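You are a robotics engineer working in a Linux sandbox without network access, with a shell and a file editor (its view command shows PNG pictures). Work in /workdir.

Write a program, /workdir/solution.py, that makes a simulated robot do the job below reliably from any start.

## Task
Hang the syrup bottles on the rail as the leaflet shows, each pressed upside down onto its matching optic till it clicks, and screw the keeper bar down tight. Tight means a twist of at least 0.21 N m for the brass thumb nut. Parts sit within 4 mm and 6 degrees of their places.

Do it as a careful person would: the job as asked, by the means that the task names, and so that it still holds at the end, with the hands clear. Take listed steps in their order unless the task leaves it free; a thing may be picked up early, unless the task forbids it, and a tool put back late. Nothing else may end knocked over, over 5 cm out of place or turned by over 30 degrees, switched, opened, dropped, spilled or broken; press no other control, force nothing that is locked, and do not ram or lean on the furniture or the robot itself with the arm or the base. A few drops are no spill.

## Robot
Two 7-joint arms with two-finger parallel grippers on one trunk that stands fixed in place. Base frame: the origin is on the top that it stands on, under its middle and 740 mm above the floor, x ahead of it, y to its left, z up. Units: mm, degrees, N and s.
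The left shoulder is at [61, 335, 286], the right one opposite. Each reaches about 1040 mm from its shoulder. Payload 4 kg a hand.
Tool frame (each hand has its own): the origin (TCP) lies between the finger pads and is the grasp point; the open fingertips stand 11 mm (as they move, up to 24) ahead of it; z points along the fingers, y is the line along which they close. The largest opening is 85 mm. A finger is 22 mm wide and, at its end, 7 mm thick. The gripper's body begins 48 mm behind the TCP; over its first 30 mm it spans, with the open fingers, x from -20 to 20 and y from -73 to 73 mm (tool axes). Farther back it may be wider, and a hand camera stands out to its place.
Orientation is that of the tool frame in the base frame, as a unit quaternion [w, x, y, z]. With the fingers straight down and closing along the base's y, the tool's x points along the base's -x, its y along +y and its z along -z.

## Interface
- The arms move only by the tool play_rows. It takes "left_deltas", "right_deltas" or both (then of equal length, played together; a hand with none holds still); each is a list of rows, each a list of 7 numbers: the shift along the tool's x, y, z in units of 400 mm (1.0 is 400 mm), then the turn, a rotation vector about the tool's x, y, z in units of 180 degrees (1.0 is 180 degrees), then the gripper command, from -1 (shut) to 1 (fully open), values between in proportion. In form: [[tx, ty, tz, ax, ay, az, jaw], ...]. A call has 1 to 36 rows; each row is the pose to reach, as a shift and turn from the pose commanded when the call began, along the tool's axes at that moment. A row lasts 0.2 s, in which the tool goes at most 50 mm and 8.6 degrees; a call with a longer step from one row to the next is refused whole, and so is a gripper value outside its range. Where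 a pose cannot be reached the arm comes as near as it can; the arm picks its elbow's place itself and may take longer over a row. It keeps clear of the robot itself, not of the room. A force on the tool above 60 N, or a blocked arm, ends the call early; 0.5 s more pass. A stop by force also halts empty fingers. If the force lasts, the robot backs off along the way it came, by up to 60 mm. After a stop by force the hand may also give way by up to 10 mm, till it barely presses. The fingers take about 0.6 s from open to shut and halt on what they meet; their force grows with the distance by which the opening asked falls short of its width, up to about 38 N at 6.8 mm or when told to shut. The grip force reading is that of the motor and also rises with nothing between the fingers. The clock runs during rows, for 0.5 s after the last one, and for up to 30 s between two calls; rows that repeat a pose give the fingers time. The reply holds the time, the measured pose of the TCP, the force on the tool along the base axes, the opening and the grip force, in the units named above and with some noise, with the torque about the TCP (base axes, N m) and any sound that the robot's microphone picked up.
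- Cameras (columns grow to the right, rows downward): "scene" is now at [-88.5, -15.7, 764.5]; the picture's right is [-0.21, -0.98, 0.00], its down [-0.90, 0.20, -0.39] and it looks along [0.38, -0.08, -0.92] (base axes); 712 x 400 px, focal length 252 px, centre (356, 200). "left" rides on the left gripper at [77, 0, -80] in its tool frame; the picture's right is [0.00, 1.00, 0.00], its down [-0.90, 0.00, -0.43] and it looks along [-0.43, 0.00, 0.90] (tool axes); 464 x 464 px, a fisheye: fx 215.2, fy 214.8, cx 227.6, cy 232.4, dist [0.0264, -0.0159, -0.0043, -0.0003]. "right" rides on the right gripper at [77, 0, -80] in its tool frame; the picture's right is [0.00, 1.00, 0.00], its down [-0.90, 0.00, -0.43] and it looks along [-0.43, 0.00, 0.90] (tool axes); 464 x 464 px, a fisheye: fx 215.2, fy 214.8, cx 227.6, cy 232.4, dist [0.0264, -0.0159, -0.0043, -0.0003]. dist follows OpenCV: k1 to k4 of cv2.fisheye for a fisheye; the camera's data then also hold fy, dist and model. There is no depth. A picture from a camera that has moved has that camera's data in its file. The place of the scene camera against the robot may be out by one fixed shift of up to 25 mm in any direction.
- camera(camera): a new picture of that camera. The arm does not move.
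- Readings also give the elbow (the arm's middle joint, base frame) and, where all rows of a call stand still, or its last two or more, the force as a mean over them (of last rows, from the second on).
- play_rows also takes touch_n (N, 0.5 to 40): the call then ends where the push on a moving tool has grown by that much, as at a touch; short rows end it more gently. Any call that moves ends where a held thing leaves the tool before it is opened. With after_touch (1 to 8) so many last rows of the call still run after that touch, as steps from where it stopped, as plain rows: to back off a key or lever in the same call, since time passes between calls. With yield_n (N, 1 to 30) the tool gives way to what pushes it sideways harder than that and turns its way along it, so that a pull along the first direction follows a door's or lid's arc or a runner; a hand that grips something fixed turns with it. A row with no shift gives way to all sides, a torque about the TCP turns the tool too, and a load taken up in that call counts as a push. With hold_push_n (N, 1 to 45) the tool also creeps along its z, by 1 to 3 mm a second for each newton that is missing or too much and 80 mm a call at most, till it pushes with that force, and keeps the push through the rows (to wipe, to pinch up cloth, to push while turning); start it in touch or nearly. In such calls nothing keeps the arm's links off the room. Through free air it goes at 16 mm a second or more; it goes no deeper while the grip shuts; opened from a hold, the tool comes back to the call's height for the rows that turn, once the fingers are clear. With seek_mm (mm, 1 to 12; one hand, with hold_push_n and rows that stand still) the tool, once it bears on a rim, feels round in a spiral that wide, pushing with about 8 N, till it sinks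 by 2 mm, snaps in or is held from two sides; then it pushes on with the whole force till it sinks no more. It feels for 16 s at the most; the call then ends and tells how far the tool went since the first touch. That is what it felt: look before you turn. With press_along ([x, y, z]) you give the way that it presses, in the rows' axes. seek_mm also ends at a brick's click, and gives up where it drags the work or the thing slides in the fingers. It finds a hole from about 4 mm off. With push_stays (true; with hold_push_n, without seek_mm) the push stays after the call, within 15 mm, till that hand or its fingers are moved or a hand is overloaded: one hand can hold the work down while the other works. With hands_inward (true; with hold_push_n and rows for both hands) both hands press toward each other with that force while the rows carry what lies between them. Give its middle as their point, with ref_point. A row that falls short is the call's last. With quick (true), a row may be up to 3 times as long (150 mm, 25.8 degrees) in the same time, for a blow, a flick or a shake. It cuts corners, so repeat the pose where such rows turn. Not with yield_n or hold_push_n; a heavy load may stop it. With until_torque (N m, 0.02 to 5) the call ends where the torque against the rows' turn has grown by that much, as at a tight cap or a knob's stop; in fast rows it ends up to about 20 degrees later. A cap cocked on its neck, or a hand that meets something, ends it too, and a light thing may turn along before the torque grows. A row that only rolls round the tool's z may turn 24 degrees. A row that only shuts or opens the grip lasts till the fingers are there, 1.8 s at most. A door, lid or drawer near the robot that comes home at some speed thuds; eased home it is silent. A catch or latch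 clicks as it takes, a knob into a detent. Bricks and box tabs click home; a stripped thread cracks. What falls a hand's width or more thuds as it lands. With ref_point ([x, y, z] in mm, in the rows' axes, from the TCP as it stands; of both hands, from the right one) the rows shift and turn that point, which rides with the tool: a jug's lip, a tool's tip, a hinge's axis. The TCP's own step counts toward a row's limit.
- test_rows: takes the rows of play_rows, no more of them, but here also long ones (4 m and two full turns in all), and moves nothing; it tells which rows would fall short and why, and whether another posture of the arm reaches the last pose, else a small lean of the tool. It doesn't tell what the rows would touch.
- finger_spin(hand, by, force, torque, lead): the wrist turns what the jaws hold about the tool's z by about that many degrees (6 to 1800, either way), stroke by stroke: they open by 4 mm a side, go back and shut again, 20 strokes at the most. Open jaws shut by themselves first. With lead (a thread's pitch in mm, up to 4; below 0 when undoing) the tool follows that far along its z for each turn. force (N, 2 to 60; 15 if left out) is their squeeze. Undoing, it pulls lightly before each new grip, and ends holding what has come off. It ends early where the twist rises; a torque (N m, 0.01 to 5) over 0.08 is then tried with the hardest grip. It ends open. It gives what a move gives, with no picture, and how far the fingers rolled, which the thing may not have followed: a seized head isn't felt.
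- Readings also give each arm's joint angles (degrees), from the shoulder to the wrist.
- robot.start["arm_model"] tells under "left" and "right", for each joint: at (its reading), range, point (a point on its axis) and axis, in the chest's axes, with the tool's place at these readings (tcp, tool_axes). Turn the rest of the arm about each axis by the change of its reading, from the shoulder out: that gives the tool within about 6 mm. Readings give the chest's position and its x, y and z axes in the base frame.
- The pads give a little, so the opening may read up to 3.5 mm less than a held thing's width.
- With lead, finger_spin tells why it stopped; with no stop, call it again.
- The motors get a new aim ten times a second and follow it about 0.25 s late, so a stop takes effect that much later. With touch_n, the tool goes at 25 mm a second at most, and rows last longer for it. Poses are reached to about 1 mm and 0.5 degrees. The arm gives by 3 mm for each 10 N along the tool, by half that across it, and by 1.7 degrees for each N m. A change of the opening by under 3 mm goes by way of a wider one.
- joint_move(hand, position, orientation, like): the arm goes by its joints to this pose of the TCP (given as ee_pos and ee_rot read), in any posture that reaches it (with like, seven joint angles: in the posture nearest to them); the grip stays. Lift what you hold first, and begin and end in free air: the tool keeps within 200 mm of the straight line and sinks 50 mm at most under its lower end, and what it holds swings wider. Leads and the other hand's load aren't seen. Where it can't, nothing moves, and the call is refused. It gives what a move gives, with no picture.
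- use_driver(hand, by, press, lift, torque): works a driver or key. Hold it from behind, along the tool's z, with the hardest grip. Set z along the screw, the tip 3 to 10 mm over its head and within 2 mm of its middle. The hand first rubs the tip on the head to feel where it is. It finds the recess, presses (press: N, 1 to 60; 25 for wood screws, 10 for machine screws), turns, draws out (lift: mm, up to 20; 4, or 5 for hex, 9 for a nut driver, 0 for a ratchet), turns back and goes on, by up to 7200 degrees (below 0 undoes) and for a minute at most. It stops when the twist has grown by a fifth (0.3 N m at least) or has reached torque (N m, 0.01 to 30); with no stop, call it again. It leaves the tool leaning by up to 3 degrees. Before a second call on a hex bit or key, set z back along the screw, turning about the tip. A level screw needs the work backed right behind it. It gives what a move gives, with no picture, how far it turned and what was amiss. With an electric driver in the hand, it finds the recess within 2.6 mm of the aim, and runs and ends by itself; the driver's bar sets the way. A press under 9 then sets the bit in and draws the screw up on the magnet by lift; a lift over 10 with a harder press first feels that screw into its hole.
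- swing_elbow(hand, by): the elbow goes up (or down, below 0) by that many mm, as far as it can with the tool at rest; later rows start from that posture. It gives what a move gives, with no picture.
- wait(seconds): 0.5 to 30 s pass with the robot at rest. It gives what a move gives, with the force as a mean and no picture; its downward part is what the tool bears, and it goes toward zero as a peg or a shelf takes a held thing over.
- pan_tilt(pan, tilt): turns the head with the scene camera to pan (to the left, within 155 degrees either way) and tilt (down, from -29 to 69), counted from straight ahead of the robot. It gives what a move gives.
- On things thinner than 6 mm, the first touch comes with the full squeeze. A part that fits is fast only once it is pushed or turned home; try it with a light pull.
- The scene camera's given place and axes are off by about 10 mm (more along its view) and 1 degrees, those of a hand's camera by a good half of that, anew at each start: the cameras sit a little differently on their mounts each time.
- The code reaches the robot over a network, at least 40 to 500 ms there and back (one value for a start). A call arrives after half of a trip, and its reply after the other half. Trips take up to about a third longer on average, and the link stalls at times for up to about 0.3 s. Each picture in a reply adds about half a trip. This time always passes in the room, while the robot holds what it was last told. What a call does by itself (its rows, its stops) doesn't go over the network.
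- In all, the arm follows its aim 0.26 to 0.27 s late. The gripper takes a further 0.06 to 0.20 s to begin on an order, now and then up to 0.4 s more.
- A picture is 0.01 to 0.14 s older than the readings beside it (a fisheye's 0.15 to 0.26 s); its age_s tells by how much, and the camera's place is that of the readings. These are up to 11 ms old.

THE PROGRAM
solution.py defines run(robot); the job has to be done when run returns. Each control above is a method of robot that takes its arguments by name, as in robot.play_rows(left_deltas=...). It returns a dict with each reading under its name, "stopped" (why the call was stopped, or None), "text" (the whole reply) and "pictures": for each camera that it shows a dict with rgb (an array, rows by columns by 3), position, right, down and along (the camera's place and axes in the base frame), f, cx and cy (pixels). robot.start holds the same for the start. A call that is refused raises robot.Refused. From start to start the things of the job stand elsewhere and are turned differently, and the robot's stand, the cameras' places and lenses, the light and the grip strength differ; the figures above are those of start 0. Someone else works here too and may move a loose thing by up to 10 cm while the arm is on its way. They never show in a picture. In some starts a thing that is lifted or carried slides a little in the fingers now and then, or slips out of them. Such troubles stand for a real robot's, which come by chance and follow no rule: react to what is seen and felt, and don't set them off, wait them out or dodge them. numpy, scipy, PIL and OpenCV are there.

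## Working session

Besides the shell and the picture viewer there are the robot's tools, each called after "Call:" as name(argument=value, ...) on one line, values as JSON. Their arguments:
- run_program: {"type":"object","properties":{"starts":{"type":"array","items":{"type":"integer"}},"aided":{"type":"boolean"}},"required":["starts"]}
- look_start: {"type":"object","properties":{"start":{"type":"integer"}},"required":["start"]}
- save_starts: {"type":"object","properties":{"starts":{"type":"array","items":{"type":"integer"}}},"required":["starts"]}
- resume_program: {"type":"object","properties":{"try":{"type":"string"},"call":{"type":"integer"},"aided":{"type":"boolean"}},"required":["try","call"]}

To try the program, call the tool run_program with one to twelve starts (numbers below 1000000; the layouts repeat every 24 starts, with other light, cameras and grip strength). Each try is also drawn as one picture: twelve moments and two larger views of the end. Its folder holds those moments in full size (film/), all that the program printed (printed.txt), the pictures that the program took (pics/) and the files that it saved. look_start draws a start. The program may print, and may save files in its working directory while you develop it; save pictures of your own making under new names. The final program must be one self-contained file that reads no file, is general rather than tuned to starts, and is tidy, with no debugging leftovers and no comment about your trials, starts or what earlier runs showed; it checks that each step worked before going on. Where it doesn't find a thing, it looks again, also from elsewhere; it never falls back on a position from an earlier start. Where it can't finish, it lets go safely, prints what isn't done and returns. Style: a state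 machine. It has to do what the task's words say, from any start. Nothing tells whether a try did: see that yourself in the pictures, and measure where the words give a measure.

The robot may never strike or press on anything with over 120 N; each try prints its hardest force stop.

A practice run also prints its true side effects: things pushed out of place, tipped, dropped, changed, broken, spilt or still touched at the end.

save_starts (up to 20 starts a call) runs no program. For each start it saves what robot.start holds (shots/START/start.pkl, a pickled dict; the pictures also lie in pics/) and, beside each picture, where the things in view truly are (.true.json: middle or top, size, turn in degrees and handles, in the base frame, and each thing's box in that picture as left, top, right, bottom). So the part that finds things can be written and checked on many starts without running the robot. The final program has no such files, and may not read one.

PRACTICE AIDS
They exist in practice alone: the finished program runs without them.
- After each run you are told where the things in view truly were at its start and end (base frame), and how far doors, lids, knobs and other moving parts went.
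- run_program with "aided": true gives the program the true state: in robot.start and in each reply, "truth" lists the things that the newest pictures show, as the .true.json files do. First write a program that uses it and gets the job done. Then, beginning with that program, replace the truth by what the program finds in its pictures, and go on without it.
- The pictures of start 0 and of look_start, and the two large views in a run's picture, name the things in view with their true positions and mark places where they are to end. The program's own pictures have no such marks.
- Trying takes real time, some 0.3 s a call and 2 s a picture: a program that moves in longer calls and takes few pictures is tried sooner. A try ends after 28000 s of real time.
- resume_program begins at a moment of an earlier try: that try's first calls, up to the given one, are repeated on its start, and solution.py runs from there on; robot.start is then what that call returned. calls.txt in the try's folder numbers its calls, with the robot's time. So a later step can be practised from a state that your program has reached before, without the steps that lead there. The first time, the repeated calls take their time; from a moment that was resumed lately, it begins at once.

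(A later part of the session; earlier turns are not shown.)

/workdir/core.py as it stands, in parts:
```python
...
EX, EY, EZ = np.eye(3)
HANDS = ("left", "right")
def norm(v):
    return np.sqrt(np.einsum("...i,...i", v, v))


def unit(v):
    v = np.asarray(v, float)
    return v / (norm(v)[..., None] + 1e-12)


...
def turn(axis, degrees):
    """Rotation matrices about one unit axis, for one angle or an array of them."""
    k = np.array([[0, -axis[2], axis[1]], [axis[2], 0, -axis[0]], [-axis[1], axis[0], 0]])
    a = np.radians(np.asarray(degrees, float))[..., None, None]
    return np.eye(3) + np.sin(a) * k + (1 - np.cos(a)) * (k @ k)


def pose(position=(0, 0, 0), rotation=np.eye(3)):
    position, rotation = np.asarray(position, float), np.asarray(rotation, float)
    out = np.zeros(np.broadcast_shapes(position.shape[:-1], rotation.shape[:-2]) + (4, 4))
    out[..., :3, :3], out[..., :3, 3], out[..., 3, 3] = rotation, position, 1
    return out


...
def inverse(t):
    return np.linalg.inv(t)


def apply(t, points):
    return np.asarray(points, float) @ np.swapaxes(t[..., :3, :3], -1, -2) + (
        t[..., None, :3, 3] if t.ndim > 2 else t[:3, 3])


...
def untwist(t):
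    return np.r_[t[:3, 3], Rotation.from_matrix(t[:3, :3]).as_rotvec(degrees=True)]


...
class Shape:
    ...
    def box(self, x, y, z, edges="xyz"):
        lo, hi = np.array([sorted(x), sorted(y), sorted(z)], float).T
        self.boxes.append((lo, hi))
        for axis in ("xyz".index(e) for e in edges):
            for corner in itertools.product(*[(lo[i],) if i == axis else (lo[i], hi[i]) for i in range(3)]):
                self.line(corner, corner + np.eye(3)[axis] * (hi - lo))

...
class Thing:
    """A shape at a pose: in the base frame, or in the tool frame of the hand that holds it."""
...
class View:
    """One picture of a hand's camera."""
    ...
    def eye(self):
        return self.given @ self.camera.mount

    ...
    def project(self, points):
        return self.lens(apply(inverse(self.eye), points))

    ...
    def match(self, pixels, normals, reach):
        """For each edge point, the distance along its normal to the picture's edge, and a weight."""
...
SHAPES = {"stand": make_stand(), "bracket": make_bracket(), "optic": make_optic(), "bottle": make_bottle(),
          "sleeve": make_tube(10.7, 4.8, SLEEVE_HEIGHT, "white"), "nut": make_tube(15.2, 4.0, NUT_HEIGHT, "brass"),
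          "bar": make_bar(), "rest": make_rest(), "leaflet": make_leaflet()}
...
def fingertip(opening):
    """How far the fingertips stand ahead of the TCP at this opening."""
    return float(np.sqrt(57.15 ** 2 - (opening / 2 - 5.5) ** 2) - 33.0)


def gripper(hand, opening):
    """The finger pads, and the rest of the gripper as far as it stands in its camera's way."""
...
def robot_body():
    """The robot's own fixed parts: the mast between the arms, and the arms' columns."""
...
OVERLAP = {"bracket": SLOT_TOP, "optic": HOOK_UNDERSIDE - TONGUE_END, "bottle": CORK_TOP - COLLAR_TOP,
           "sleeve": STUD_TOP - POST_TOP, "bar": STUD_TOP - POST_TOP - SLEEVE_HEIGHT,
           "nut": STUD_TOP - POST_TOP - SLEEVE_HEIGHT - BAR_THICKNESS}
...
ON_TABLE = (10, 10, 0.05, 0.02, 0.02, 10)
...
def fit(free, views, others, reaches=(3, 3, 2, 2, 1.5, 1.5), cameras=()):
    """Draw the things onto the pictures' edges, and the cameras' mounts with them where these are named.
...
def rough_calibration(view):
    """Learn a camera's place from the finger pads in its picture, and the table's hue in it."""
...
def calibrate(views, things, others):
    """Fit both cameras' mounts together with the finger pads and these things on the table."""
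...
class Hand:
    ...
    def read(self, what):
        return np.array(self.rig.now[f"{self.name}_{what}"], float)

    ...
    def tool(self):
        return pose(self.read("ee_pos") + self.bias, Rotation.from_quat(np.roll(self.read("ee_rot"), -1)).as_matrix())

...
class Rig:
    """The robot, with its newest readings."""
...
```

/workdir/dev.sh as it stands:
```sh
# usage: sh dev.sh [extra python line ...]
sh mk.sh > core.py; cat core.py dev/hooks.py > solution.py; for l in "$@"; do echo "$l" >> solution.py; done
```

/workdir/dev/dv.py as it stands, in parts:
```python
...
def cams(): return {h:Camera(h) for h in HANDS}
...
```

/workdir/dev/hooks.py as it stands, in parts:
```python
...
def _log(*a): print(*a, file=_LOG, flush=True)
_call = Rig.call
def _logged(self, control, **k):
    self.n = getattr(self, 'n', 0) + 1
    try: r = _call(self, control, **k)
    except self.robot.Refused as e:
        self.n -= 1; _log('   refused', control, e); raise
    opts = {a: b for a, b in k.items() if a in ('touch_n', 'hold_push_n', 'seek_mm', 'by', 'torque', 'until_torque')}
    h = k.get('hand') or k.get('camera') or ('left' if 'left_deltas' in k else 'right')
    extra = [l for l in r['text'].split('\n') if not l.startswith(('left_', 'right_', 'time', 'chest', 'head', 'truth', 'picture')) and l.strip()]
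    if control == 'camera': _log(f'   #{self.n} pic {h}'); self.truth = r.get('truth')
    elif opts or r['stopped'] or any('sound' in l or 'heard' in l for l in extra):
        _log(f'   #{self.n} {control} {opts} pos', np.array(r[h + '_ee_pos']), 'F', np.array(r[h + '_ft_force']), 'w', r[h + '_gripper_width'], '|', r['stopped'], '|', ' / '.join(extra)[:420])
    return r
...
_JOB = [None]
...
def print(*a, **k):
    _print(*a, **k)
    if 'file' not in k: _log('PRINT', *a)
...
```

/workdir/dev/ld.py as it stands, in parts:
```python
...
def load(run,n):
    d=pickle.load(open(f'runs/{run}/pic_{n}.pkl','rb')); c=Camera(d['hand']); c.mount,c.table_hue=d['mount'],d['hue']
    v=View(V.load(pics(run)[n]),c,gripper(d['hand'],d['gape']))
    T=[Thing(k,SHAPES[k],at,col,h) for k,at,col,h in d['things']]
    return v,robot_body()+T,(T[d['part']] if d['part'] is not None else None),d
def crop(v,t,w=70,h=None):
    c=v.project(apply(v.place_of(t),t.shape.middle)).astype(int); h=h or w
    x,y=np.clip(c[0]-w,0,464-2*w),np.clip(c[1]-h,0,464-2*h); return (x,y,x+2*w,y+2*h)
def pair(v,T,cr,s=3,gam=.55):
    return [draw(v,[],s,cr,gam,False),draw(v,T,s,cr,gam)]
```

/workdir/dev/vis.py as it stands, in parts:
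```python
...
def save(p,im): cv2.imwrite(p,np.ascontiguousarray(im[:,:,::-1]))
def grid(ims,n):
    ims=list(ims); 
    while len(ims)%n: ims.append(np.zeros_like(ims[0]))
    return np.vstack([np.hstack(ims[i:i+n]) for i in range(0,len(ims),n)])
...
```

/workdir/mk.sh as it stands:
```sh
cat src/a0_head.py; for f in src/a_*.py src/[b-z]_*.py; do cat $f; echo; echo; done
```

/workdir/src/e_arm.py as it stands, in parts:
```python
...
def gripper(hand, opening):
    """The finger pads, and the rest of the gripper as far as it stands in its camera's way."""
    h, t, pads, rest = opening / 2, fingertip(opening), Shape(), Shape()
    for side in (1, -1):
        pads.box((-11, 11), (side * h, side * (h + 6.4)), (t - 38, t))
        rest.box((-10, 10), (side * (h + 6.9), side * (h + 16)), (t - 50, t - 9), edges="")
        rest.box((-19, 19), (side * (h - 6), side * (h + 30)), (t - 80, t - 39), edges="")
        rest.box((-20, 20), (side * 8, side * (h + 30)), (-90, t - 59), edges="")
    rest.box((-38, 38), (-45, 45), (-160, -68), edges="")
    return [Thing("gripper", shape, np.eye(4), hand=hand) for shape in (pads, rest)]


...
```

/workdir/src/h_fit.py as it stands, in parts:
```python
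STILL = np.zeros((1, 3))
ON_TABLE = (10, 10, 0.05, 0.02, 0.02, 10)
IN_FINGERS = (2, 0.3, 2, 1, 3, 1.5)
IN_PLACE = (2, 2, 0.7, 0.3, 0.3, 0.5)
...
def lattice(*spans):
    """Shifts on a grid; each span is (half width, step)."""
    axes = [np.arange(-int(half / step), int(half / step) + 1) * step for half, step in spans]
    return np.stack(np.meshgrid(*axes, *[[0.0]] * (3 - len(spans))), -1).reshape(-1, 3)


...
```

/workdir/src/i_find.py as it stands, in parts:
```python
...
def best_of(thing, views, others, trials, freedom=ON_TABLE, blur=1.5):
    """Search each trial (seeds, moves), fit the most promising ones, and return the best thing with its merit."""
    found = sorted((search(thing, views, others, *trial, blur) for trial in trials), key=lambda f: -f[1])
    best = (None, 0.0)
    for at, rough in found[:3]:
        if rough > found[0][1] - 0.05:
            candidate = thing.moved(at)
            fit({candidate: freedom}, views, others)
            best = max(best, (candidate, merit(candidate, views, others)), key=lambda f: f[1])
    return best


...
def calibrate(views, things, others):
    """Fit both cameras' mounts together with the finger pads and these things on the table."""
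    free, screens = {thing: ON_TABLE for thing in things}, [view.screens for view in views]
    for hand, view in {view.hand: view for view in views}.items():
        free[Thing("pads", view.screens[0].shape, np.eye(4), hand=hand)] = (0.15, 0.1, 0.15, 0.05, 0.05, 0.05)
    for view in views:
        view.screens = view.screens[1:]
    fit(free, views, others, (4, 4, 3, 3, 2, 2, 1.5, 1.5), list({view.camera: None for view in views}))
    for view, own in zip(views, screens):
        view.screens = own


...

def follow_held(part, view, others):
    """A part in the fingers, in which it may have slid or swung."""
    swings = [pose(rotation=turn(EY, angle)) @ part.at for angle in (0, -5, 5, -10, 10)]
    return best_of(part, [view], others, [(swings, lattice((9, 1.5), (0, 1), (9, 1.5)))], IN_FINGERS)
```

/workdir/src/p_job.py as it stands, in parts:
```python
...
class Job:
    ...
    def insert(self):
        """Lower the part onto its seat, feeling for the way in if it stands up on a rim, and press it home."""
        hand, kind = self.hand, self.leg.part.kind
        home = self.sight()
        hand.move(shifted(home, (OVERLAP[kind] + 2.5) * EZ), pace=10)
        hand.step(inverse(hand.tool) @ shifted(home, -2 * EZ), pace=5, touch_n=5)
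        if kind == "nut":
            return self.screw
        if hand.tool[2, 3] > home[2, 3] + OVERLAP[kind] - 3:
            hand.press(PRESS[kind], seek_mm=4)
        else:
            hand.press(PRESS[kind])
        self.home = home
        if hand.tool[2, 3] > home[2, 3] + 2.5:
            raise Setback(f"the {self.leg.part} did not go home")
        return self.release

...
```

View /workdir/v/a.png

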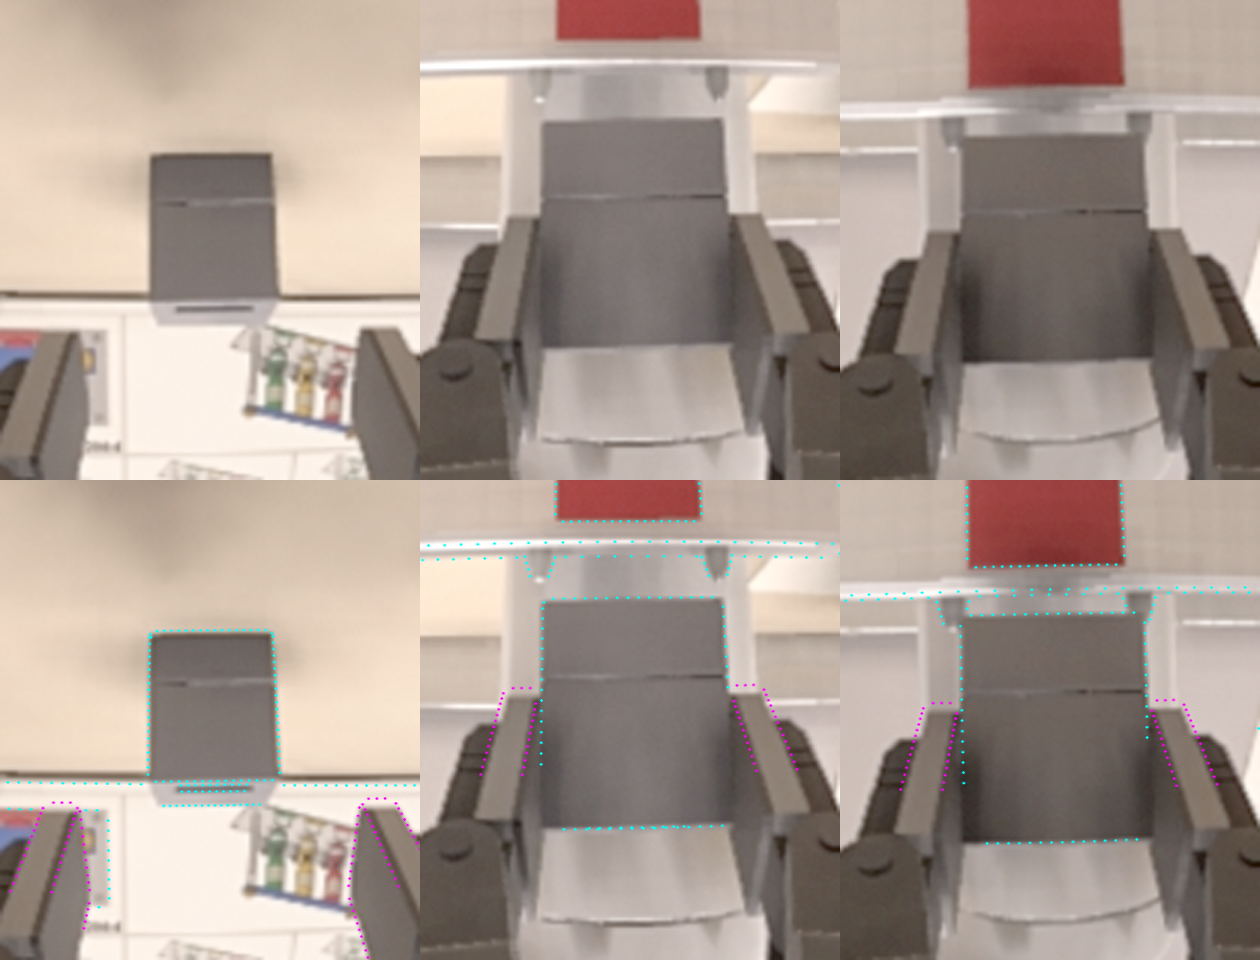

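```bash
cd /workdir; export OMP_NUM_THREADS=1 OPENBLAS_NUM_THREADS=1
cat > dev/a.py <<'E'
from dev.ld import *
R=[]
for s in range(48,60):
    ps=sorted(glob.glob(f'runs/010_start{s}/pics/*t.png'))[:8]; C=cams(); vs=[lv(p,C) for p in ps]
    for v in vs[:2]: rough_calibration(v)
    T=[Thing(k,SHAPES[k],at,c) for k,at,c in pickle.load(open(f'dev/scenes/{s%24}.pkl','rb'))]; oth=robot_body()+T
    use=[t for t in T if t.kind in('stand','bracket','optic','sleeve','nut')]
    calibrate(vs,use[:1],oth); m0={h:c.mount.copy() for h,c in C.items()}
    fit({t:ON_TABLE for t in use},vs,oth,(2,2,1.5,1.5,1.5),list(C.values()))
    for h in HANDS:
        w=[v for v in vs if v.hand==h]; p=Thing('pads',w[0].screens[0].shape,np.eye(4),hand=h)
        for v in w: v.screens=v.screens[1:]
        fit({p:(3,3,3,.01,.01,.01)},w,[],(3,3,2,2,1.5,1.5)); R.append(np.r_[p.at[:3,3],untwist(inverse(m0[h])@C[h].mount),untwist(C[h].mount)])
R=np.array(R); print(R.mean(0)); print(R.std(0))
v=w[-1]; v.screens=gripper(h,85.3); V.save('v/a.png',V.grid(pair(v,[],(80,260,200,380),5)+pair(v,[],(260,260,380,380),5),2))
E
python -m dev.a; cat /tmp/plan24 | tail -n +3
```

```text
[-0.03  0.36 -0.23  0.38  0.15 -0.15 -0.01 -0.02 -0.02 -0.16 -0.73  0.94 -0.01 -0.01 -0.03]
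[0.34 0.31 0.74 0.34 0.54 0.62 0.05 0.06 0.07 2.63 4.7  6.52 0.33 0.36 0.28]
7 142s bra-88R7/7 bra0L25/30 bra~R24/30 bra88L21/30 opt~R22/20 opt-88R20/20 opt~R24/24 opt88R21/24 opt~R23/30 opt0R22/30 bot~R14/15 bot-88L11/15 bot~L16/17 bot0L13/17 bot~R9/6 bot88R6/6 sle-155R27/27 sle155R27/30 bar0R24/24 nut-155R23/30 nut155L23/30
```

View /workdir/v/a.png

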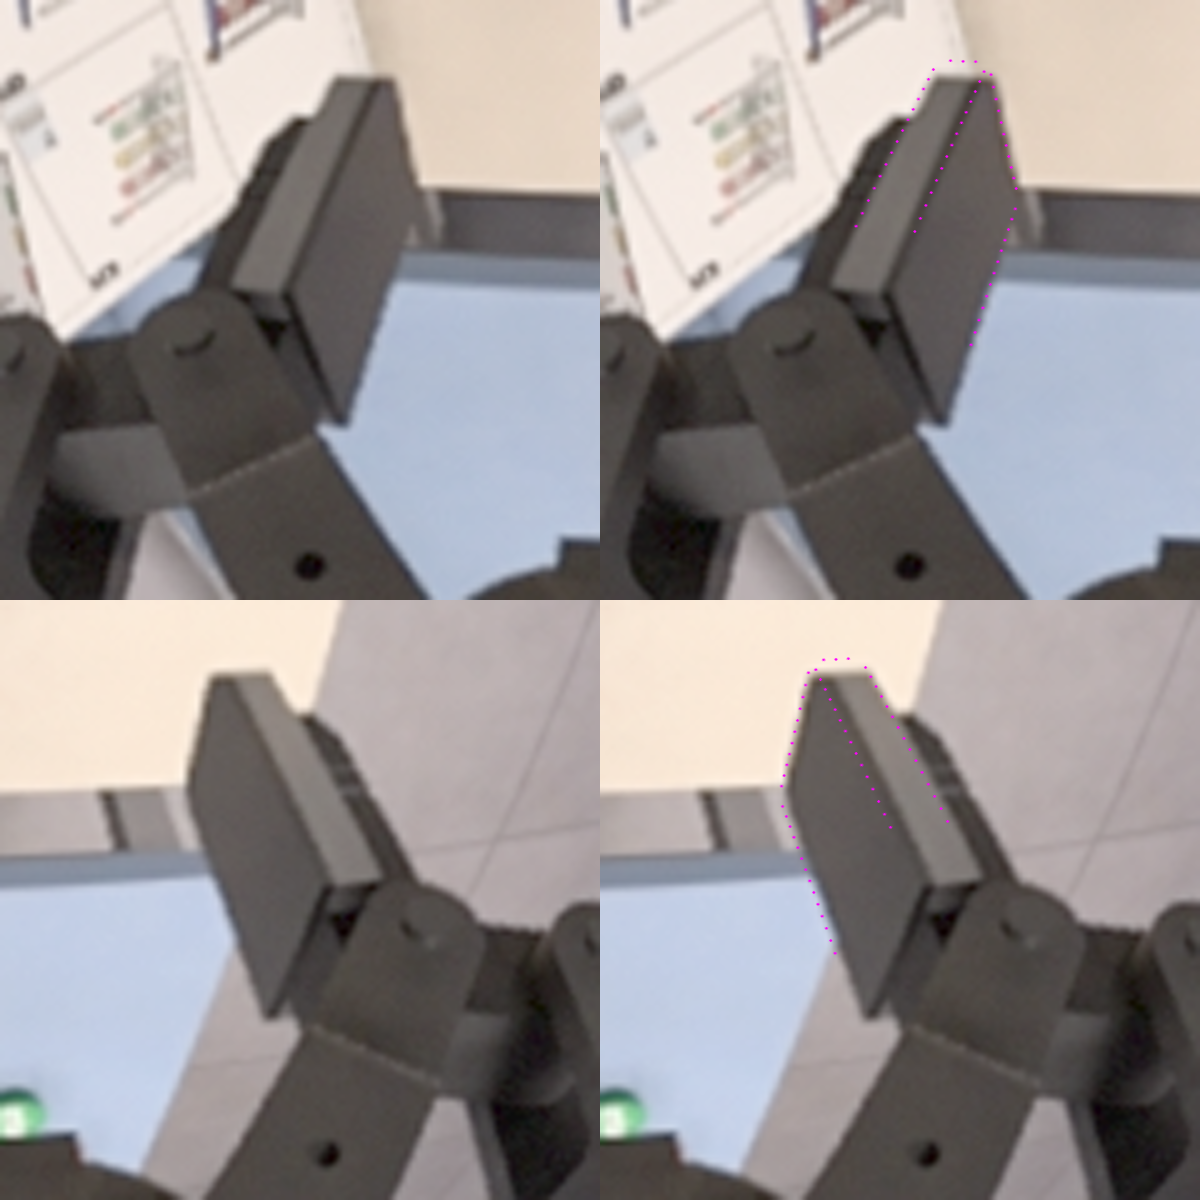

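```bash
cd /workdir; export OMP_NUM_THREADS=1 OPENBLAS_NUM_THREADS=1
cat > dev/a.py <<'E'
from dev.ld import *
from scipy.optimize import least_squares
W=[]
if not os.path.exists('/tmp/W.pkl'):
  for s in range(48,60):
    ps=sorted(glob.glob(f'runs/010_start{s}/pics/*t.png'))[:8]; C=cams(); vs=[lv(p,C) for p in ps]
    for v in vs[:2]: rough_calibration(v)
    T=[Thing(k,SHAPES[k],at,c) for k,at,c in pickle.load(open(f'dev/scenes/{s%24}.pkl','rb'))]; oth=robot_body()+T
    use=[t for t in T if t.kind in('stand','bracket','optic','sleeve','nut')]
    calibrate(vs,use[:1],oth)
    fit({t:ON_TABLE for t in use},vs,oth,(2,2,1.5,1.5,1.5),list(C.values()))
    W+=[(ps[i],vs[i].camera) for i in (0,1,2,5)]
  pickle.dump(W,open('/tmp/W.pkl','wb'))
W=[View(V.load(p),c,gripper(c.hand,85.3)) for p,c in pickle.load(open('/tmp/W.pkl','rb'))]
def lines(p):
    xn,xf,t,h,th,L,xn2=p; out=[]
    for s in (1,-1):
        out+=[((xn,s*h,t),(xn,s*(h+th),t)),((xn,s*h,t),(xf,s*h,t)),((xf,s*h,t),(xf,s*h,t-L*.8)),((xn,s*(h+th),t),(xn2,s*(h+th),t-L*.9)),((xn,s*h,t),(xn2,s*h,t-L)),((xn2,s*h,t-L),(xn2,s*(h+th),t-L))]
    a=np.array(out); u=np.linspace(.2,.8,6)[:,None]
    return (a[:,None,0]*(1-u)+a[:,None,1]*u).reshape(-1,3),np.repeat(unit(a[:,1]-a[:,0]),6,0)
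p=np.array([10,-11,9.5,42.65,6.4,37,10.])
for reach in (3,3,2,2,2):
    P,Tn=lines(p); D=[]
    for v in W:
        px=v.project(apply(v.tool,P)); n=unit((v.project(apply(v.tool,P+.2*Tn))-px)[:,::-1]*[1,-1]); m,w=v.match(px,n,reach); D.append((px+m[:,None]*n,n,w))
    f=lambda p:np.concatenate([((v.project(apply(v.tool,lines(p)[0]))-t)*n).sum(1)*w for v,(t,n,w) in zip(W,D)]+[[30*(p[0]-p[6]),30*(p[3]-42.65)]])
    r=least_squares(f,p,loss='cauchy',f_scale=.7); p=r.x; print(p,np.median(r.fun[:-2].reshape(len(W),12,6),(0,2)))
print(fingertip(85.3))
E
python -m dev.a
```

```text
[  7.29 -13.66  11.92  43.88   6.38  39.54  11.31] [ 0.25  0.06 -0.64 -0.72  0.    0.53 -0.17 -1.43 -0.51 -0.54  1.17 -0.74]
[  6.86 -14.21  12.43  44.15   5.94  40.46  12.15] [ 0.45  0.08 -0.6  -0.74 -1.16  0.03 -0.5  -1.43 -0.55 -0.51  0.65 -0.29]
[  7.1  -13.79  12.11  43.93   5.94  40.38  12.54] [ 0.4  -0.   -0.64 -0.42 -0.39  0.   -0.29 -1.36 -0.56 -0.36  0.56  0.  ]
[  7.09 -13.78  12.12  43.93   5.94  40.42  12.58] [ 0.4  -0.02 -0.63 -0.35 -0.35  0.   -0.28 -1.35 -0.56 -0.24  0.54  0.  ]
[  7.13 -13.73  12.07  43.91   5.94  40.39  12.63] [ 0.39 -0.01 -0.64 -0.3  -0.36  0.   -0.27 -1.35 -0.57 -0.22  0.53  0.  ]
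10.42810150121693
```

```bash
cd /workdir; export OMP_NUM_THREADS=1 OPENBLAS_NUM_THREADS=1
sed -i 's/xn,xf,t,h,th,L,xn2=p; out=\[\]/xn,xf,t,h,th,L,xn2=p; out=[]; h=42.65; xn2=xn if SAME else xn2/; s/+\[\[30.*\]\])$/)/; s/^p=np.array/import sys; SAME=len(sys.argv)>1\np=np.array/' dev/a.py; python -m dev.a | tail -2;  python -m dev.a 1 | tail -2
```

```text
Traceback (most recent call last):
  File "/workdir/dev/a.py", line 28, in <module>
    r=least_squares(f,p,loss='cauchy',f_scale=.7); p=r.x; print(p,np.median(r.fun[:-2].reshape(len(W),12,6),(0,2)))
                                                                            ~~~~~~~~~~~~~~~~~~^^^^^^^^^^^^^
ValueError: cannot reshape array of size 3454 into shape (48,12,6)
Traceback (most recent call last):
  File "/workdir/dev/a.py", line 28, in <module>
    r=least_squares(f,p,loss='cauchy',f_scale=.7); p=r.x; print(p,np.median(r.fun[:-2].reshape(len(W),12,6),(0,2)))
                                                                            ~~~~~~~~~~~~~~~~~~^^^^^^^^^^^^^
ValueError: cannot reshape array of size 3454 into shape (48,12,6)
```

```bash
cd /workdir; export OMP_NUM_THREADS=1 OPENBLAS_NUM_THREADS=1
sed -i 's/r.fun\[:-2\]/r.fun/' dev/a.py; python -m dev.a | tail -2;  python -m dev.a 1 | tail -2; python - <<'E'
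import pickle
d=pickle.load(open('/workdir/shots/0/start.pkl','rb')); print(d['left_gripper_width'])
E
```

```text
[ 9.13e+00 -1.11e+01  9.50e+00 -2.00e+08  5.86e+00  3.92e+01  1.44e+01] [ 0.33  0.01 -0.82 -0.3  -0.33  0.   -0.34 -1.36 -0.43 -0.37  0.4  -0.  ]
10.42810150121693
[ 8.52e+00 -1.11e+01  9.95e+00  4.90e+12  8.24e+00  3.49e+01  1.00e+01] [-0.01 -0.34 -0.82 -0.62  0.    0.   -0.27 -1.04 -0.41 -0.68  0.    0.  ]
10.42810150121693
85.3
```

```bash
cd /workdir; export OMP_NUM_THREADS=1 OPENBLAS_NUM_THREADS=1
python - <<'E'
p='src/i_find.py'; s=open(p).read()
s=s.replace("(0.15, 0.1, 0.15, 0.05, 0.05, 0.05)","(0.3, 0.3, 0.3, 0.05, 0.05, 0.05)")
a=s.index('def follow_held')
s=s[:a]+'''def follow_held(part, view, others):
    """A part in the fingers: where it was, unless the picture clearly shows that it has slid or swung."""
    options = [best_of(part, [view], others, [([part.at], STILL)], IN_FINGERS)]
    for swings, doubt in (((0,), 0.05), ((-12, -8, -4, 4, 8, 12), 0.12)):
        seeds = [pose(rotation=turn(EY, angle)) @ part.at for angle in swings]
        found, merit_found = best_of(part, [view], others, [(seeds, lattice((12, 1), (0, 1), (12, 1)))], SLID)
        options.append((found, merit_found - doubt))
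    return max(options, key=lambda option: option[1])
'''
s=s.replace('''    best = (None, 0.0)
    for at, rough in found[:3]:''','''    best = (None, -1.0)
    for at, rough in found[:3]:''')
open(p,'w').write(s)
p='src/h_fit.py'; s=open(p).read()
s=s.replace('IN_FINGERS = (2, 0.3, 2, 1, 3, 1.5)','IN_FINGERS = (0.4, 0.2, 0.4, 0.2, 0.3, 0.5)\nSLID = (1.5, 0.2, 1.5, 0.3, 0.8, 0.8)')
open(p,'w').write(s)
p='src/e_arm.py'; s=open(p).read()
s=s.replace("pads.box((-11, 11), (side * h, side * (h + 6.4)), (t - 38, t))","pads.box((-10.8, 10), (side * h, side * (h + 6.2)), (t - 38, t - 0.8))")
open(p,'w').write(s)
p='src/p_job.py'; s=open(p).read()
s=s.replace("if hand.tool[2, 3] > home[2, 3] + OVERLAP[kind] - 3:","if hand.tool[2, 3] > home[2, 3] + 3:")
open(p,'w').write(s)
p='dev/hooks.py'; s=open(p).read()
s=s.replace("""if not l.startswith(('left_', 'right_', 'time', 'chest', 'head', 'truth', 'picture')) and l.strip()]""","""if not l.startswith(('left_', 'right_', 'time', 'chest', 'head', 'truth', 'picture', 'stopped', 'left joints', 'right joints')) and l.strip()]""")
s=s.replace("'|', r['stopped'], '|'","'|', str(r['stopped']).replace('the force on the tool changed by as much as was asked; the commanded pose now lies on the row\\'s line, as far along as the tool got', 'TOUCH'), '|'")
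s=s.replace("""_log(f'   #{self.n} pic {h}'); self.truth = r.get('truth')""","""self.truth = r.get('truth'); _log(f'   #{self.n} pic {h}', *[(t['centre'], t['yaw'], t.get('tilt', 0)) for t in _near(self.truth, r[h + '_ee_pos'])])""")
s=s.replace("_call = Rig.call","""def _near(T, p):
    j = _JOB[0]
    T = [t for t in T or [] if j.leg and j.leg.part.kind in t['name']]
    return sorted(T, key=lambda t: norm(np.array(t['centre']) - p))[:1]
_call = Rig.call""")
open(p,'w').write(s)
E
sh dev.sh 'STOP="sleeve"'; grep -n "wait\|camera" runs/011_start50/calls.txt | tail -3;  cat /tmp/plan24 | tail -n +4
```

```text
64:64 193.5 s camera
66:66 197.2 s wait
67:67 197.8 s camera
8 138s bra-88R5/7 bra0L23/30 bra~R28/30 bra88L25/30 opt-88R18/20 opt88R21/24 opt~R23/30 opt0R21/30 bot~R14/15 bot-88L11/15 bot~L16/17 bot0L13/17 bot~R9/6 bot88R6/6 sle-155R27/27 sle155R27/30 bar0R24/24 nut-155R23/30 nut155L23/30
```

Call:
run_program(starts=[50], aided=true)

```text
start 50: the program crashed; ended at 31 s after 9 calls; force stops 0; side effects: none; picture: runs/012_start50/film.png
truly, at the start (base frame, mm): rail bracket middle [254.0, -657.0, 21.0], turned 61.0 degrees; red optic middle [368.0, -622.0, 52.0], turned 97.0 degrees; rail bracket middle [263.0, -185.0, 21.0], turned -87.0 degrees; yellow optic middle [241.0, -467.0, 52.0], turned -49.0 degrees; rail bracket middle [332.0, -141.0, 21.0], turned -164.0 degrees; green optic middle [286.0, -566.0, 52.0], turned 98.0 degrees; spacer sleeve middle [270.0, -122.0, 23.0], turned -156.0 degrees; spacer sleeve middle [291.0, 107.0, 23.0], turned -127.0 degrees; keeper bar middle [397.0, -284.0, 16.0], turned 93.0 degrees; red syrup bottle middle [258.0, 168.0, 75.0], turned -88.0 degrees; yellow syrup bottle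 middle [333.0, -39.0, 75.0], turned -88.0 degrees; green syrup bottle middle [241.0, 4.0, 75.0], turned -121.0 degrees; brass thumb nut middle [286.0, -292.0, 9.0], turned -143.0 degrees; brass thumb nut middle [353.0, 51.0, 9.0], turned -170.0 degrees
truly, at the end (base frame, mm): rail bracket middle [254.0, -657.0, 21.0], turned 61.0 degrees; red optic middle [368.0, -622.0, 52.0], turned 97.0 degrees; rail bracket middle [263.0, -185.0, 21.0], turned -87.0 degrees; yellow optic middle [241.0, -467.0, 52.0], turned -49.0 degrees; rail bracket middle [332.0, -141.0, 21.0], turned -164.0 degrees; green optic middle [286.0, -566.0, 52.0], turned 98.0 degrees; spacer sleeve middle [270.0, -122.0, 23.0], turned -156.0 degrees; spacer sleeve middle [291.0, 107.0, 23.0], turned -127.0 degrees; keeper bar middle [397.0, -284.0, 16.0], turned 93.0 degrees; red syrup bottle middle [258.0, 168.0, 75.0], turned -88.0 degrees; yellow syrup bottle middle [333.0, -39.0, 75.0], turned -88.0 degrees; green syrup bottle middle [241.0, 4.0, 75.0], turned -121.0 degrees; brass thumb nut middle [286.0, -292.0, 9.0], turned -143.0 degrees; brass thumb nut middle [353.0, 51.0, 9.0], turned -170.0 degrees
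Traceback (most recent call last):
  File "solution.py", line 1837, in run
    Job(robot).run()
    ~~~~~~~~~~~~~~^^
  File "solution.py", line 1618, in run
    state = state()
  File "solution.py", line 1874, in g
    return f(self)
  File "solution.py", line 1637, in survey
    self.views.append(self.pilot.look_from(self.pilot.engage(name), grip(position, heading, 0, 0)))
                      ~~~~~~~~~~~~~~~~~~~~^^^^^^^^^^^^^^^^^^^^^^^^^^^^^^^^^^^^^^^^^^^^^^^^^^^^^^^^
  File "solution.py", line 1560, in look_from
    return hand.picture()
           ~~~~~~~~~~~~^^
  File "solution.py", line 1880, in _picture
    v = _pic(self); j = _JOB[0]
  File "solution.py", line 1435, in picture
    view = self.view(self.rig.call("camera", camera=self.name)["pictures"][self.name])
                     ~~~~~~~~~~~~~^^^^^^^^^^^^^^^^^^^^^^^^^^^^
  File "solution.py", line 1859, in _logged
    if control == 'camera': self.truth = r.get('truth'); _log(f'   #{self.n} pic {h}', *[(t['centre'], t['yaw'], t.get('tilt', 0)) for t in _near(self.truth, r[h + '_ee_pos'])])
                                                                                                                                                              ~^^^^^^^^^^^^^^^
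KeyError: 'right_ee_pos'
```

```bash
cd /workdir; sed -i "s/_near(self.truth, r\[h + '_ee_pos'\])/_near(self.truth, self.now[h + '_ee_pos'])/" dev/hooks.py; sh dev.sh 'STOP="sleeve"'; wc -l core.py
```

```text
1839 core.py
```

Call:
run_program(starts=[50], aided=true)

```text
start 50: the program ran to its end; ended at 384 s after 148 calls; force stops 0; side effects: hang optic red is still touched; picture: runs/013_start50/film.png
truly, at the start (base frame, mm): rail bracket middle [254.0, -657.0, 21.0], turned 61.0 degrees; red optic middle [368.0, -622.0, 52.0], turned 97.0 degrees; rail bracket middle [263.0, -185.0, 21.0], turned -87.0 degrees; yellow optic middle [241.0, -467.0, 52.0], turned -49.0 degrees; rail bracket middle [332.0, -141.0, 21.0], turned -164.0 degrees; green optic middle [286.0, -566.0, 52.0], turned 98.0 degrees; spacer sleeve middle [270.0, -122.0, 23.0], turned -156.0 degrees; spacer sleeve middle [291.0, 107.0, 23.0], turned -127.0 degrees; keeper bar middle [397.0, -284.0, 16.0], turned 93.0 degrees; red syrup bottle middle [258.0, 168.0, 75.0], turned -88.0 degrees; yellow syrup bottle middle [333.0, -39.0, 75.0], turned -88.0 degrees; green syrup bottle middle [241.0, 4.0, 75.0], turned -121.0 degrees; brass thumb nut middle [286.0, -292.0, 9.0], turned -143.0 degrees; brass thumb nut middle [353.0, 51.0, 9.0], turned -170.0 degrees
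truly, at the end (base frame, mm): rail bracket middle [157.0, -327.0, 67.0], turned 90.0 degrees; red optic middle [193.0, -327.0, 83.0], turned 90.0 degrees; rail bracket middle [157.0, -241.0, 67.0], turned 90.0 degrees; yellow optic middle [241.0, -467.0, 52.0], turned -49.0 degrees; rail bracket middle [157.0, -153.0, 67.0], turned 90.0 degrees; green optic middle [286.0, -566.0, 52.0], turned 98.0 degrees; spacer sleeve middle [270.0, -122.0, 23.0], turned -156.0 degrees; spacer sleeve middle [291.0, 107.0, 23.0], turned -127.0 degrees; keeper bar middle [397.0, -284.0, 16.0], turned 93.0 degrees; red syrup bottle middle [258.0, 168.0, 75.0], turned -88.0 degrees; yellow syrup bottle middle [333.0, -39.0, 75.0], turned -88.0 degrees; green syrup bottle middle [241.0, 4.0, 75.0], turned -121.0 degrees; brass thumb nut middle [286.0, -292.0, 9.0], turned -143.0 degrees; brass thumb nut middle [353.0, 51.0, 9.0], turned -170.0 degrees; leaflet middle [-28.0, -629.0, 133.0], turned 84.0 degrees
Setback: the red optic did not go home.
Giving up: no recovery.
```

```bash
cd /workdir; cat > lg <<'E'
#!/bin/sh
# lg RUN [n]
grep -v "find_\|^carry\|^release\|^set_down\|^grasp\|^settle\|^inspect\|^insert\|^align" runs/$1/log.txt | sed 's/  */ /g; s/play_rows //; s/| None |//; s/stopped in row //; s/\[ /[/g' | cut -c1-${3:-330} | tail -${2:-40}
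E
chmod +x lg; ./lg 013_start50 75
```

```text
 #14 pic right
 #18 pic right
 #24 pic left
 #28 pic left
 #32 pic left
search #32 t=89 cpu=23
choose #32 t=89 cpu=23
approach #32 t=89 cpu=30 bracket right None [10.2 7.2] z [0. 0. -10.]
 #40 pic right ([254.0, -657.0, 21.0], 61.0, 0)
 follow_part bracket 0.76 change [-0.1 -0.3 0. 0. -0. -0. ]
 #42 {'touch_n': 5} pos [255.3 -656. 38.3] F [0.6 -0.8 0.2] w 54.0  
 #47 {'touch_n': 3} pos [219.4 -679.9 38.9] F [0.4 -0.2 0.8] w 36.7 | 8 (right hand): TOUCH | 
 #51 pic right ([219.0, -681.0, 21.0], 90.0, 0)
 follow_part bracket 0.74 change [-0.7 0.7 0. -0. -0. -0.3]
choose #51 t=160 cpu=31
approach #51 t=160 cpu=34 bracket right right bracket [7.2 7.2] z [-7.7 -0. -6.4]
 #57 pic right ([219.0, -681.0, 21.0], 90.0, 0)
 follow_part bracket 0.82 change [-1. -1. -0. 0. -0. -0.]
 #59 {'touch_n': 5} pos [242.4 -681.2 37.8] F [-0.2 -0.3 0.1] w 51.6  
 #65 pic right ([158.0, -328.0, 123.0], 90.0, 0)
 follow_held bracket 0.61 change [-0.2 0.1 0.2 -0. -0.1 0.1]
 sight: move [0.5 -0.4 -55.7] [-0.4 0.3 -0.7] seat off [0.4 -0.9 0. 0.1 -0. -0.1] in hand [0.1 0.5 1.3 0.4 -0.2 0.4] home [183.2 -327.8 83.8]
 #68 pic right ([158.0, -329.0, 109.0], 91.0, 0)
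 follow_held bracket 0.60 change [0.1 0. -0. -0. 0. 0.2]
 sight: move [1. 0.5 -42.2] [0.2 0.1 -0.1] seat off [0.3 -0.5 0.1 0.2 -0. -0.1] in hand [0.2 0.5 1.2 0.4 -0.2 0.7] home [183.1 -328. 83.7]
 #70 {'touch_n': 5} pos [183.7 -327.5 118.2] F [-1.1 0.2 0.8] w 34.1 | 2 (right hand): TOUCH | 
 #71 {'hold_push_n': 15, 'seek_mm': 4} pos [182. -327.2 83.3] F [-0.5 -0.3 2.6] w 34.1 | 8 (right hand): it sank and bears again, or is held from two sides; the commanded pose is now the measured one | the right tool went since the first touch: [-2.1, 0.2, -34.8]
 #75 pic right ([157.0, -327.0, 67.0], 90.0, 1)
 seated off [-1.2 -0. 0.2 0.4 2.1 0.4]
choose #75 t=211 cpu=35
approach #75 t=211 cpu=38 bracket left middle bracket [29.3 29.7] z [-0. -0. -10.]
 #83 pic left ([263.0, -185.0, 21.0], -87.0, 0)
 follow_part bracket 0.72 change [-1.2 1.5 0. 0. -0. 0.2]
 #85 {'touch_n': 5} pos [262. -182.4 39.3] F [0.9 -0.1 1.5] w 54.5  
 #91 pic left ([158.0, -237.0, 124.0], 90.0, 0)
 follow_held bracket 0.72 change [-0.1 0.4 -0.1 -0.2 0.1 0.3]
 sight: move [0.7 -1.8 -56.5] [0.2 -0.3 -0.5] seat off [0.3 -0.1 0.5 -0.2 0. 0. ] in hand [1.3 0.5 -0.2 -0.5 0.1 0.3] home [158.5 -241.5 86.2]
 #94 pic left ([160.0, -238.0, 109.0], 91.0, 0)
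 follow_held bracket 0.77 change [0.2 0.3 -0.1 -0. 0.1 -0.1]
 sight: move [-1.4 -1.1 -41.7] [0.2 -0.2 0.4] seat off [0.5 -0.5 0.2 -0.2 0. 0.1] in hand [1.6 0.9 -0.4 -0.4 0.1 -0. ] home [158.2 -242.3 85.8]
 #96 {'touch_n': 5} pos [157.4 -243.3 86.2] F [0.3 0.1 1.3] w 36.8 | 8 (left hand): TOUCH | 
 #97 {'hold_push_n': 15} pos [157.4 -244. 85.7] F [-0.6 4. 13.9] w 36.8  
 #101 pic left ([157.0, -241.0, 67.0], 90.0, 1)
 seated off [-1.2 -1.5 0.2 -0.3 1.3 0. ]
choose #101 t=271 cpu=39
approach #101 t=271 cpu=40 bracket left left bracket [27.2 30. ] z [-0. -0. -10.]
 #105 pic left ([332.0, -141.0, 21.0], -164.0, 0)
 follow_part bracket 0.78 change [-1.4 -0.5 0. 0. 0. 0.7]
 #107 {'touch_n': 5} pos [331.1 -141.7 40.4] F [-0.7 -0.7 0.4] w 54.8  
 #113 pic left ([157.0, -152.0, 123.0], 90.0, 0)
 follow_held bracket 0.79 change [-0.1 0. -0.4 -0.1 -0. 0.1]
 sight: move [0.5 0. -56. ] [0.6 0.1 -0.2] seat off [-0.3 1.2 0.6 0. -0.3 -0.1] in hand [-0.9 0. -0.3 -0.2 -0. 0.5] home [157.9 -152.2 86.5]
 #116 pic left ([159.0, -153.0, 109.0], 90.0, 1)
 follow_held bracket 0.79 change [0.1 -0. -0. 0. -0.1 0. ]
 sight: move [-0.7 0.1 -42.1] [-0.3 -0.2 -0.4] seat off [-0.4 1. 0.8 0.1 -0.3 -0.1] in hand [-0.7 -0. -0.3 -0.1 -0.2 0.6] home [157.7 -152.3 86.5]
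 #118 {'touch_n': 5} pos [157. -152. 86.1] F [-1.8 1.3 1.2] w 36.9  
 #119 {'hold_push_n': 15} pos [157.2 -152.3 86. ] F [-3.7 3.5 15.3] w 36.9  
 #123 pic left ([157.0, -153.0, 67.0], 90.0, 1)
 seated off [-1.9 1. 0.7 0.5 0.8 0.2]
choose #123 t=318 cpu=42
approach #123 t=318 cpu=51 red optic right red optic [19.5 19.5] z [-7.1 -0. -7.1]
 #134 pic right ([368.0, -622.0, 52.0], 97.0, 0)
 follow_part red optic 0.81 change [0.2 -0.1 0. -0. 0. -0.4]
 #136 {'touch_n': 5} pos [381.6 -619.5 77.7] F [0.8 -0.4 -0.3] w 59.2  
 #142 pic right ([190.0, -328.0, 117.0], 90.0, 0)
 follow_held red optic 0.80 change [0.2 0.2 0. -0.1 -0.1 0.3]
 sight: move [2.1 0.5 -46.9] [-0.3 2. -1.2] seat off [-2.7 1.6 -1.3 0.4 2.1 0.4] in hand [0.6 0.7 2.4 0.2 0. 0.6] home [206.7 -327.2 96.8]
 #145 pic right ([192.0, -327.0, 101.0], 90.0, 2)
 follow_held red optic 0.78 change [0. 0. -0.1 0. -0.2 0. ]
 sight: move [-0.1 -0.3 -30.5] [0. 0.5 -0.1] seat off [-2.2 1.4 -1.3 0.4 2.1 0.3] in hand [0.7 0.7 2.2 0.3 -0.3 0.7] home [207.2 -327.4 96.3]
 #147 {'touch_n': 5} pos [208.7 -327.1 121.4] F [3.8 -1. -1.5] w 41.7 | 3 (right hand): TOUCH | 
 #148 {'hold_push_n': 15, 'seek_mm': 4} pos [211.7 -327. 106.8] F [-0.9 -0.2 2.2] w 41.7 | 8 (right hand): it sank and bears again, or is held from two sides; the commanded pose is now the measured one | the right tool went since the first touch: [3.2, -0.2, -14.0]
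PRINT Setback: the red optic did not go home.
recover #148 t=383 cpu=53
PRINT Giving up: no recovery.
```

```bash
cd /workdir; export OMP_NUM_THREADS=1 OPENBLAS_NUM_THREADS=1; ls runs/013_start50/film; cat > dev/a.py <<'E'
from dev.ld import *
ims=[]
for n in (134,145):
    v,T,p,d=load('013_start50',n); ims+=pair(v,T,crop(v,p,80,110),2.5,.7)
f=cv2.imread('runs/013_start50/film.png')[600:,760:1160,::-1][100:320,120:280]
ims+=[V.up(f,2.5)]*2
V.save('v/a.png',V.grid(ims[0::2]+ims[1::2],3))
print([t for t in d['truth'] if 'optic' in t['name'] or 'brack' in t['name']])
E
python -m dev.a
```

```text
00_0s.png
01_23s.png
02_43s.png
03_64s.png
04_83s.png
05_130s.png
06_166s.png
07_198s.png
08_235s.png
09_281s.png
10_335s.png
11_384s.png
[{'name': 'rail bracket', 'centre': [157.0, -327.0, 67.0], 'size': [34.0, 37.0, 42.0], 'yaw': 90.0, 'tilt': 1, 'foot_top_z': [46.0, 88.0]}, {'name': 'red optic', 'centre': [192.0, -327.0, 101.0], 'size': [45.0, 61.0, 103.0], 'yaw': 90.0, 'tilt': 2, 'foot_top_z': [48.0, 154.0]}, {'name': 'rail bracket', 'centre': [157.0, -241.0, 67.0], 'size': [34.0, 37.0, 42.0], 'yaw': 90.0, 'tilt': 1, 'foot_top_z': [46.0, 88.0]}, {'name': 'yellow optic', 'centre': [241.0, -467.0, 52.0], 'size': [45.0, 61.0, 103.0], 'yaw': -49.0, 'tilt': 0, 'foot_top_z': [0.0, 103.0]}, {'name': 'rail bracket', 'centre': [157.0, -153.0, 67.0], 'size': [34.0, 37.0, 42.0], 'yaw': 90.0, 'tilt': 1, 'foot_top_z': [46.0, 88.0]}, {'name': 'green optic', 'centre': [286.0, -566.0, 52.0], 'size': [45.0, 61.0, 103.0], 'yaw': 98.0, 'tilt': 0, 'foot_top_z': [0.0, 103.0]}]
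```

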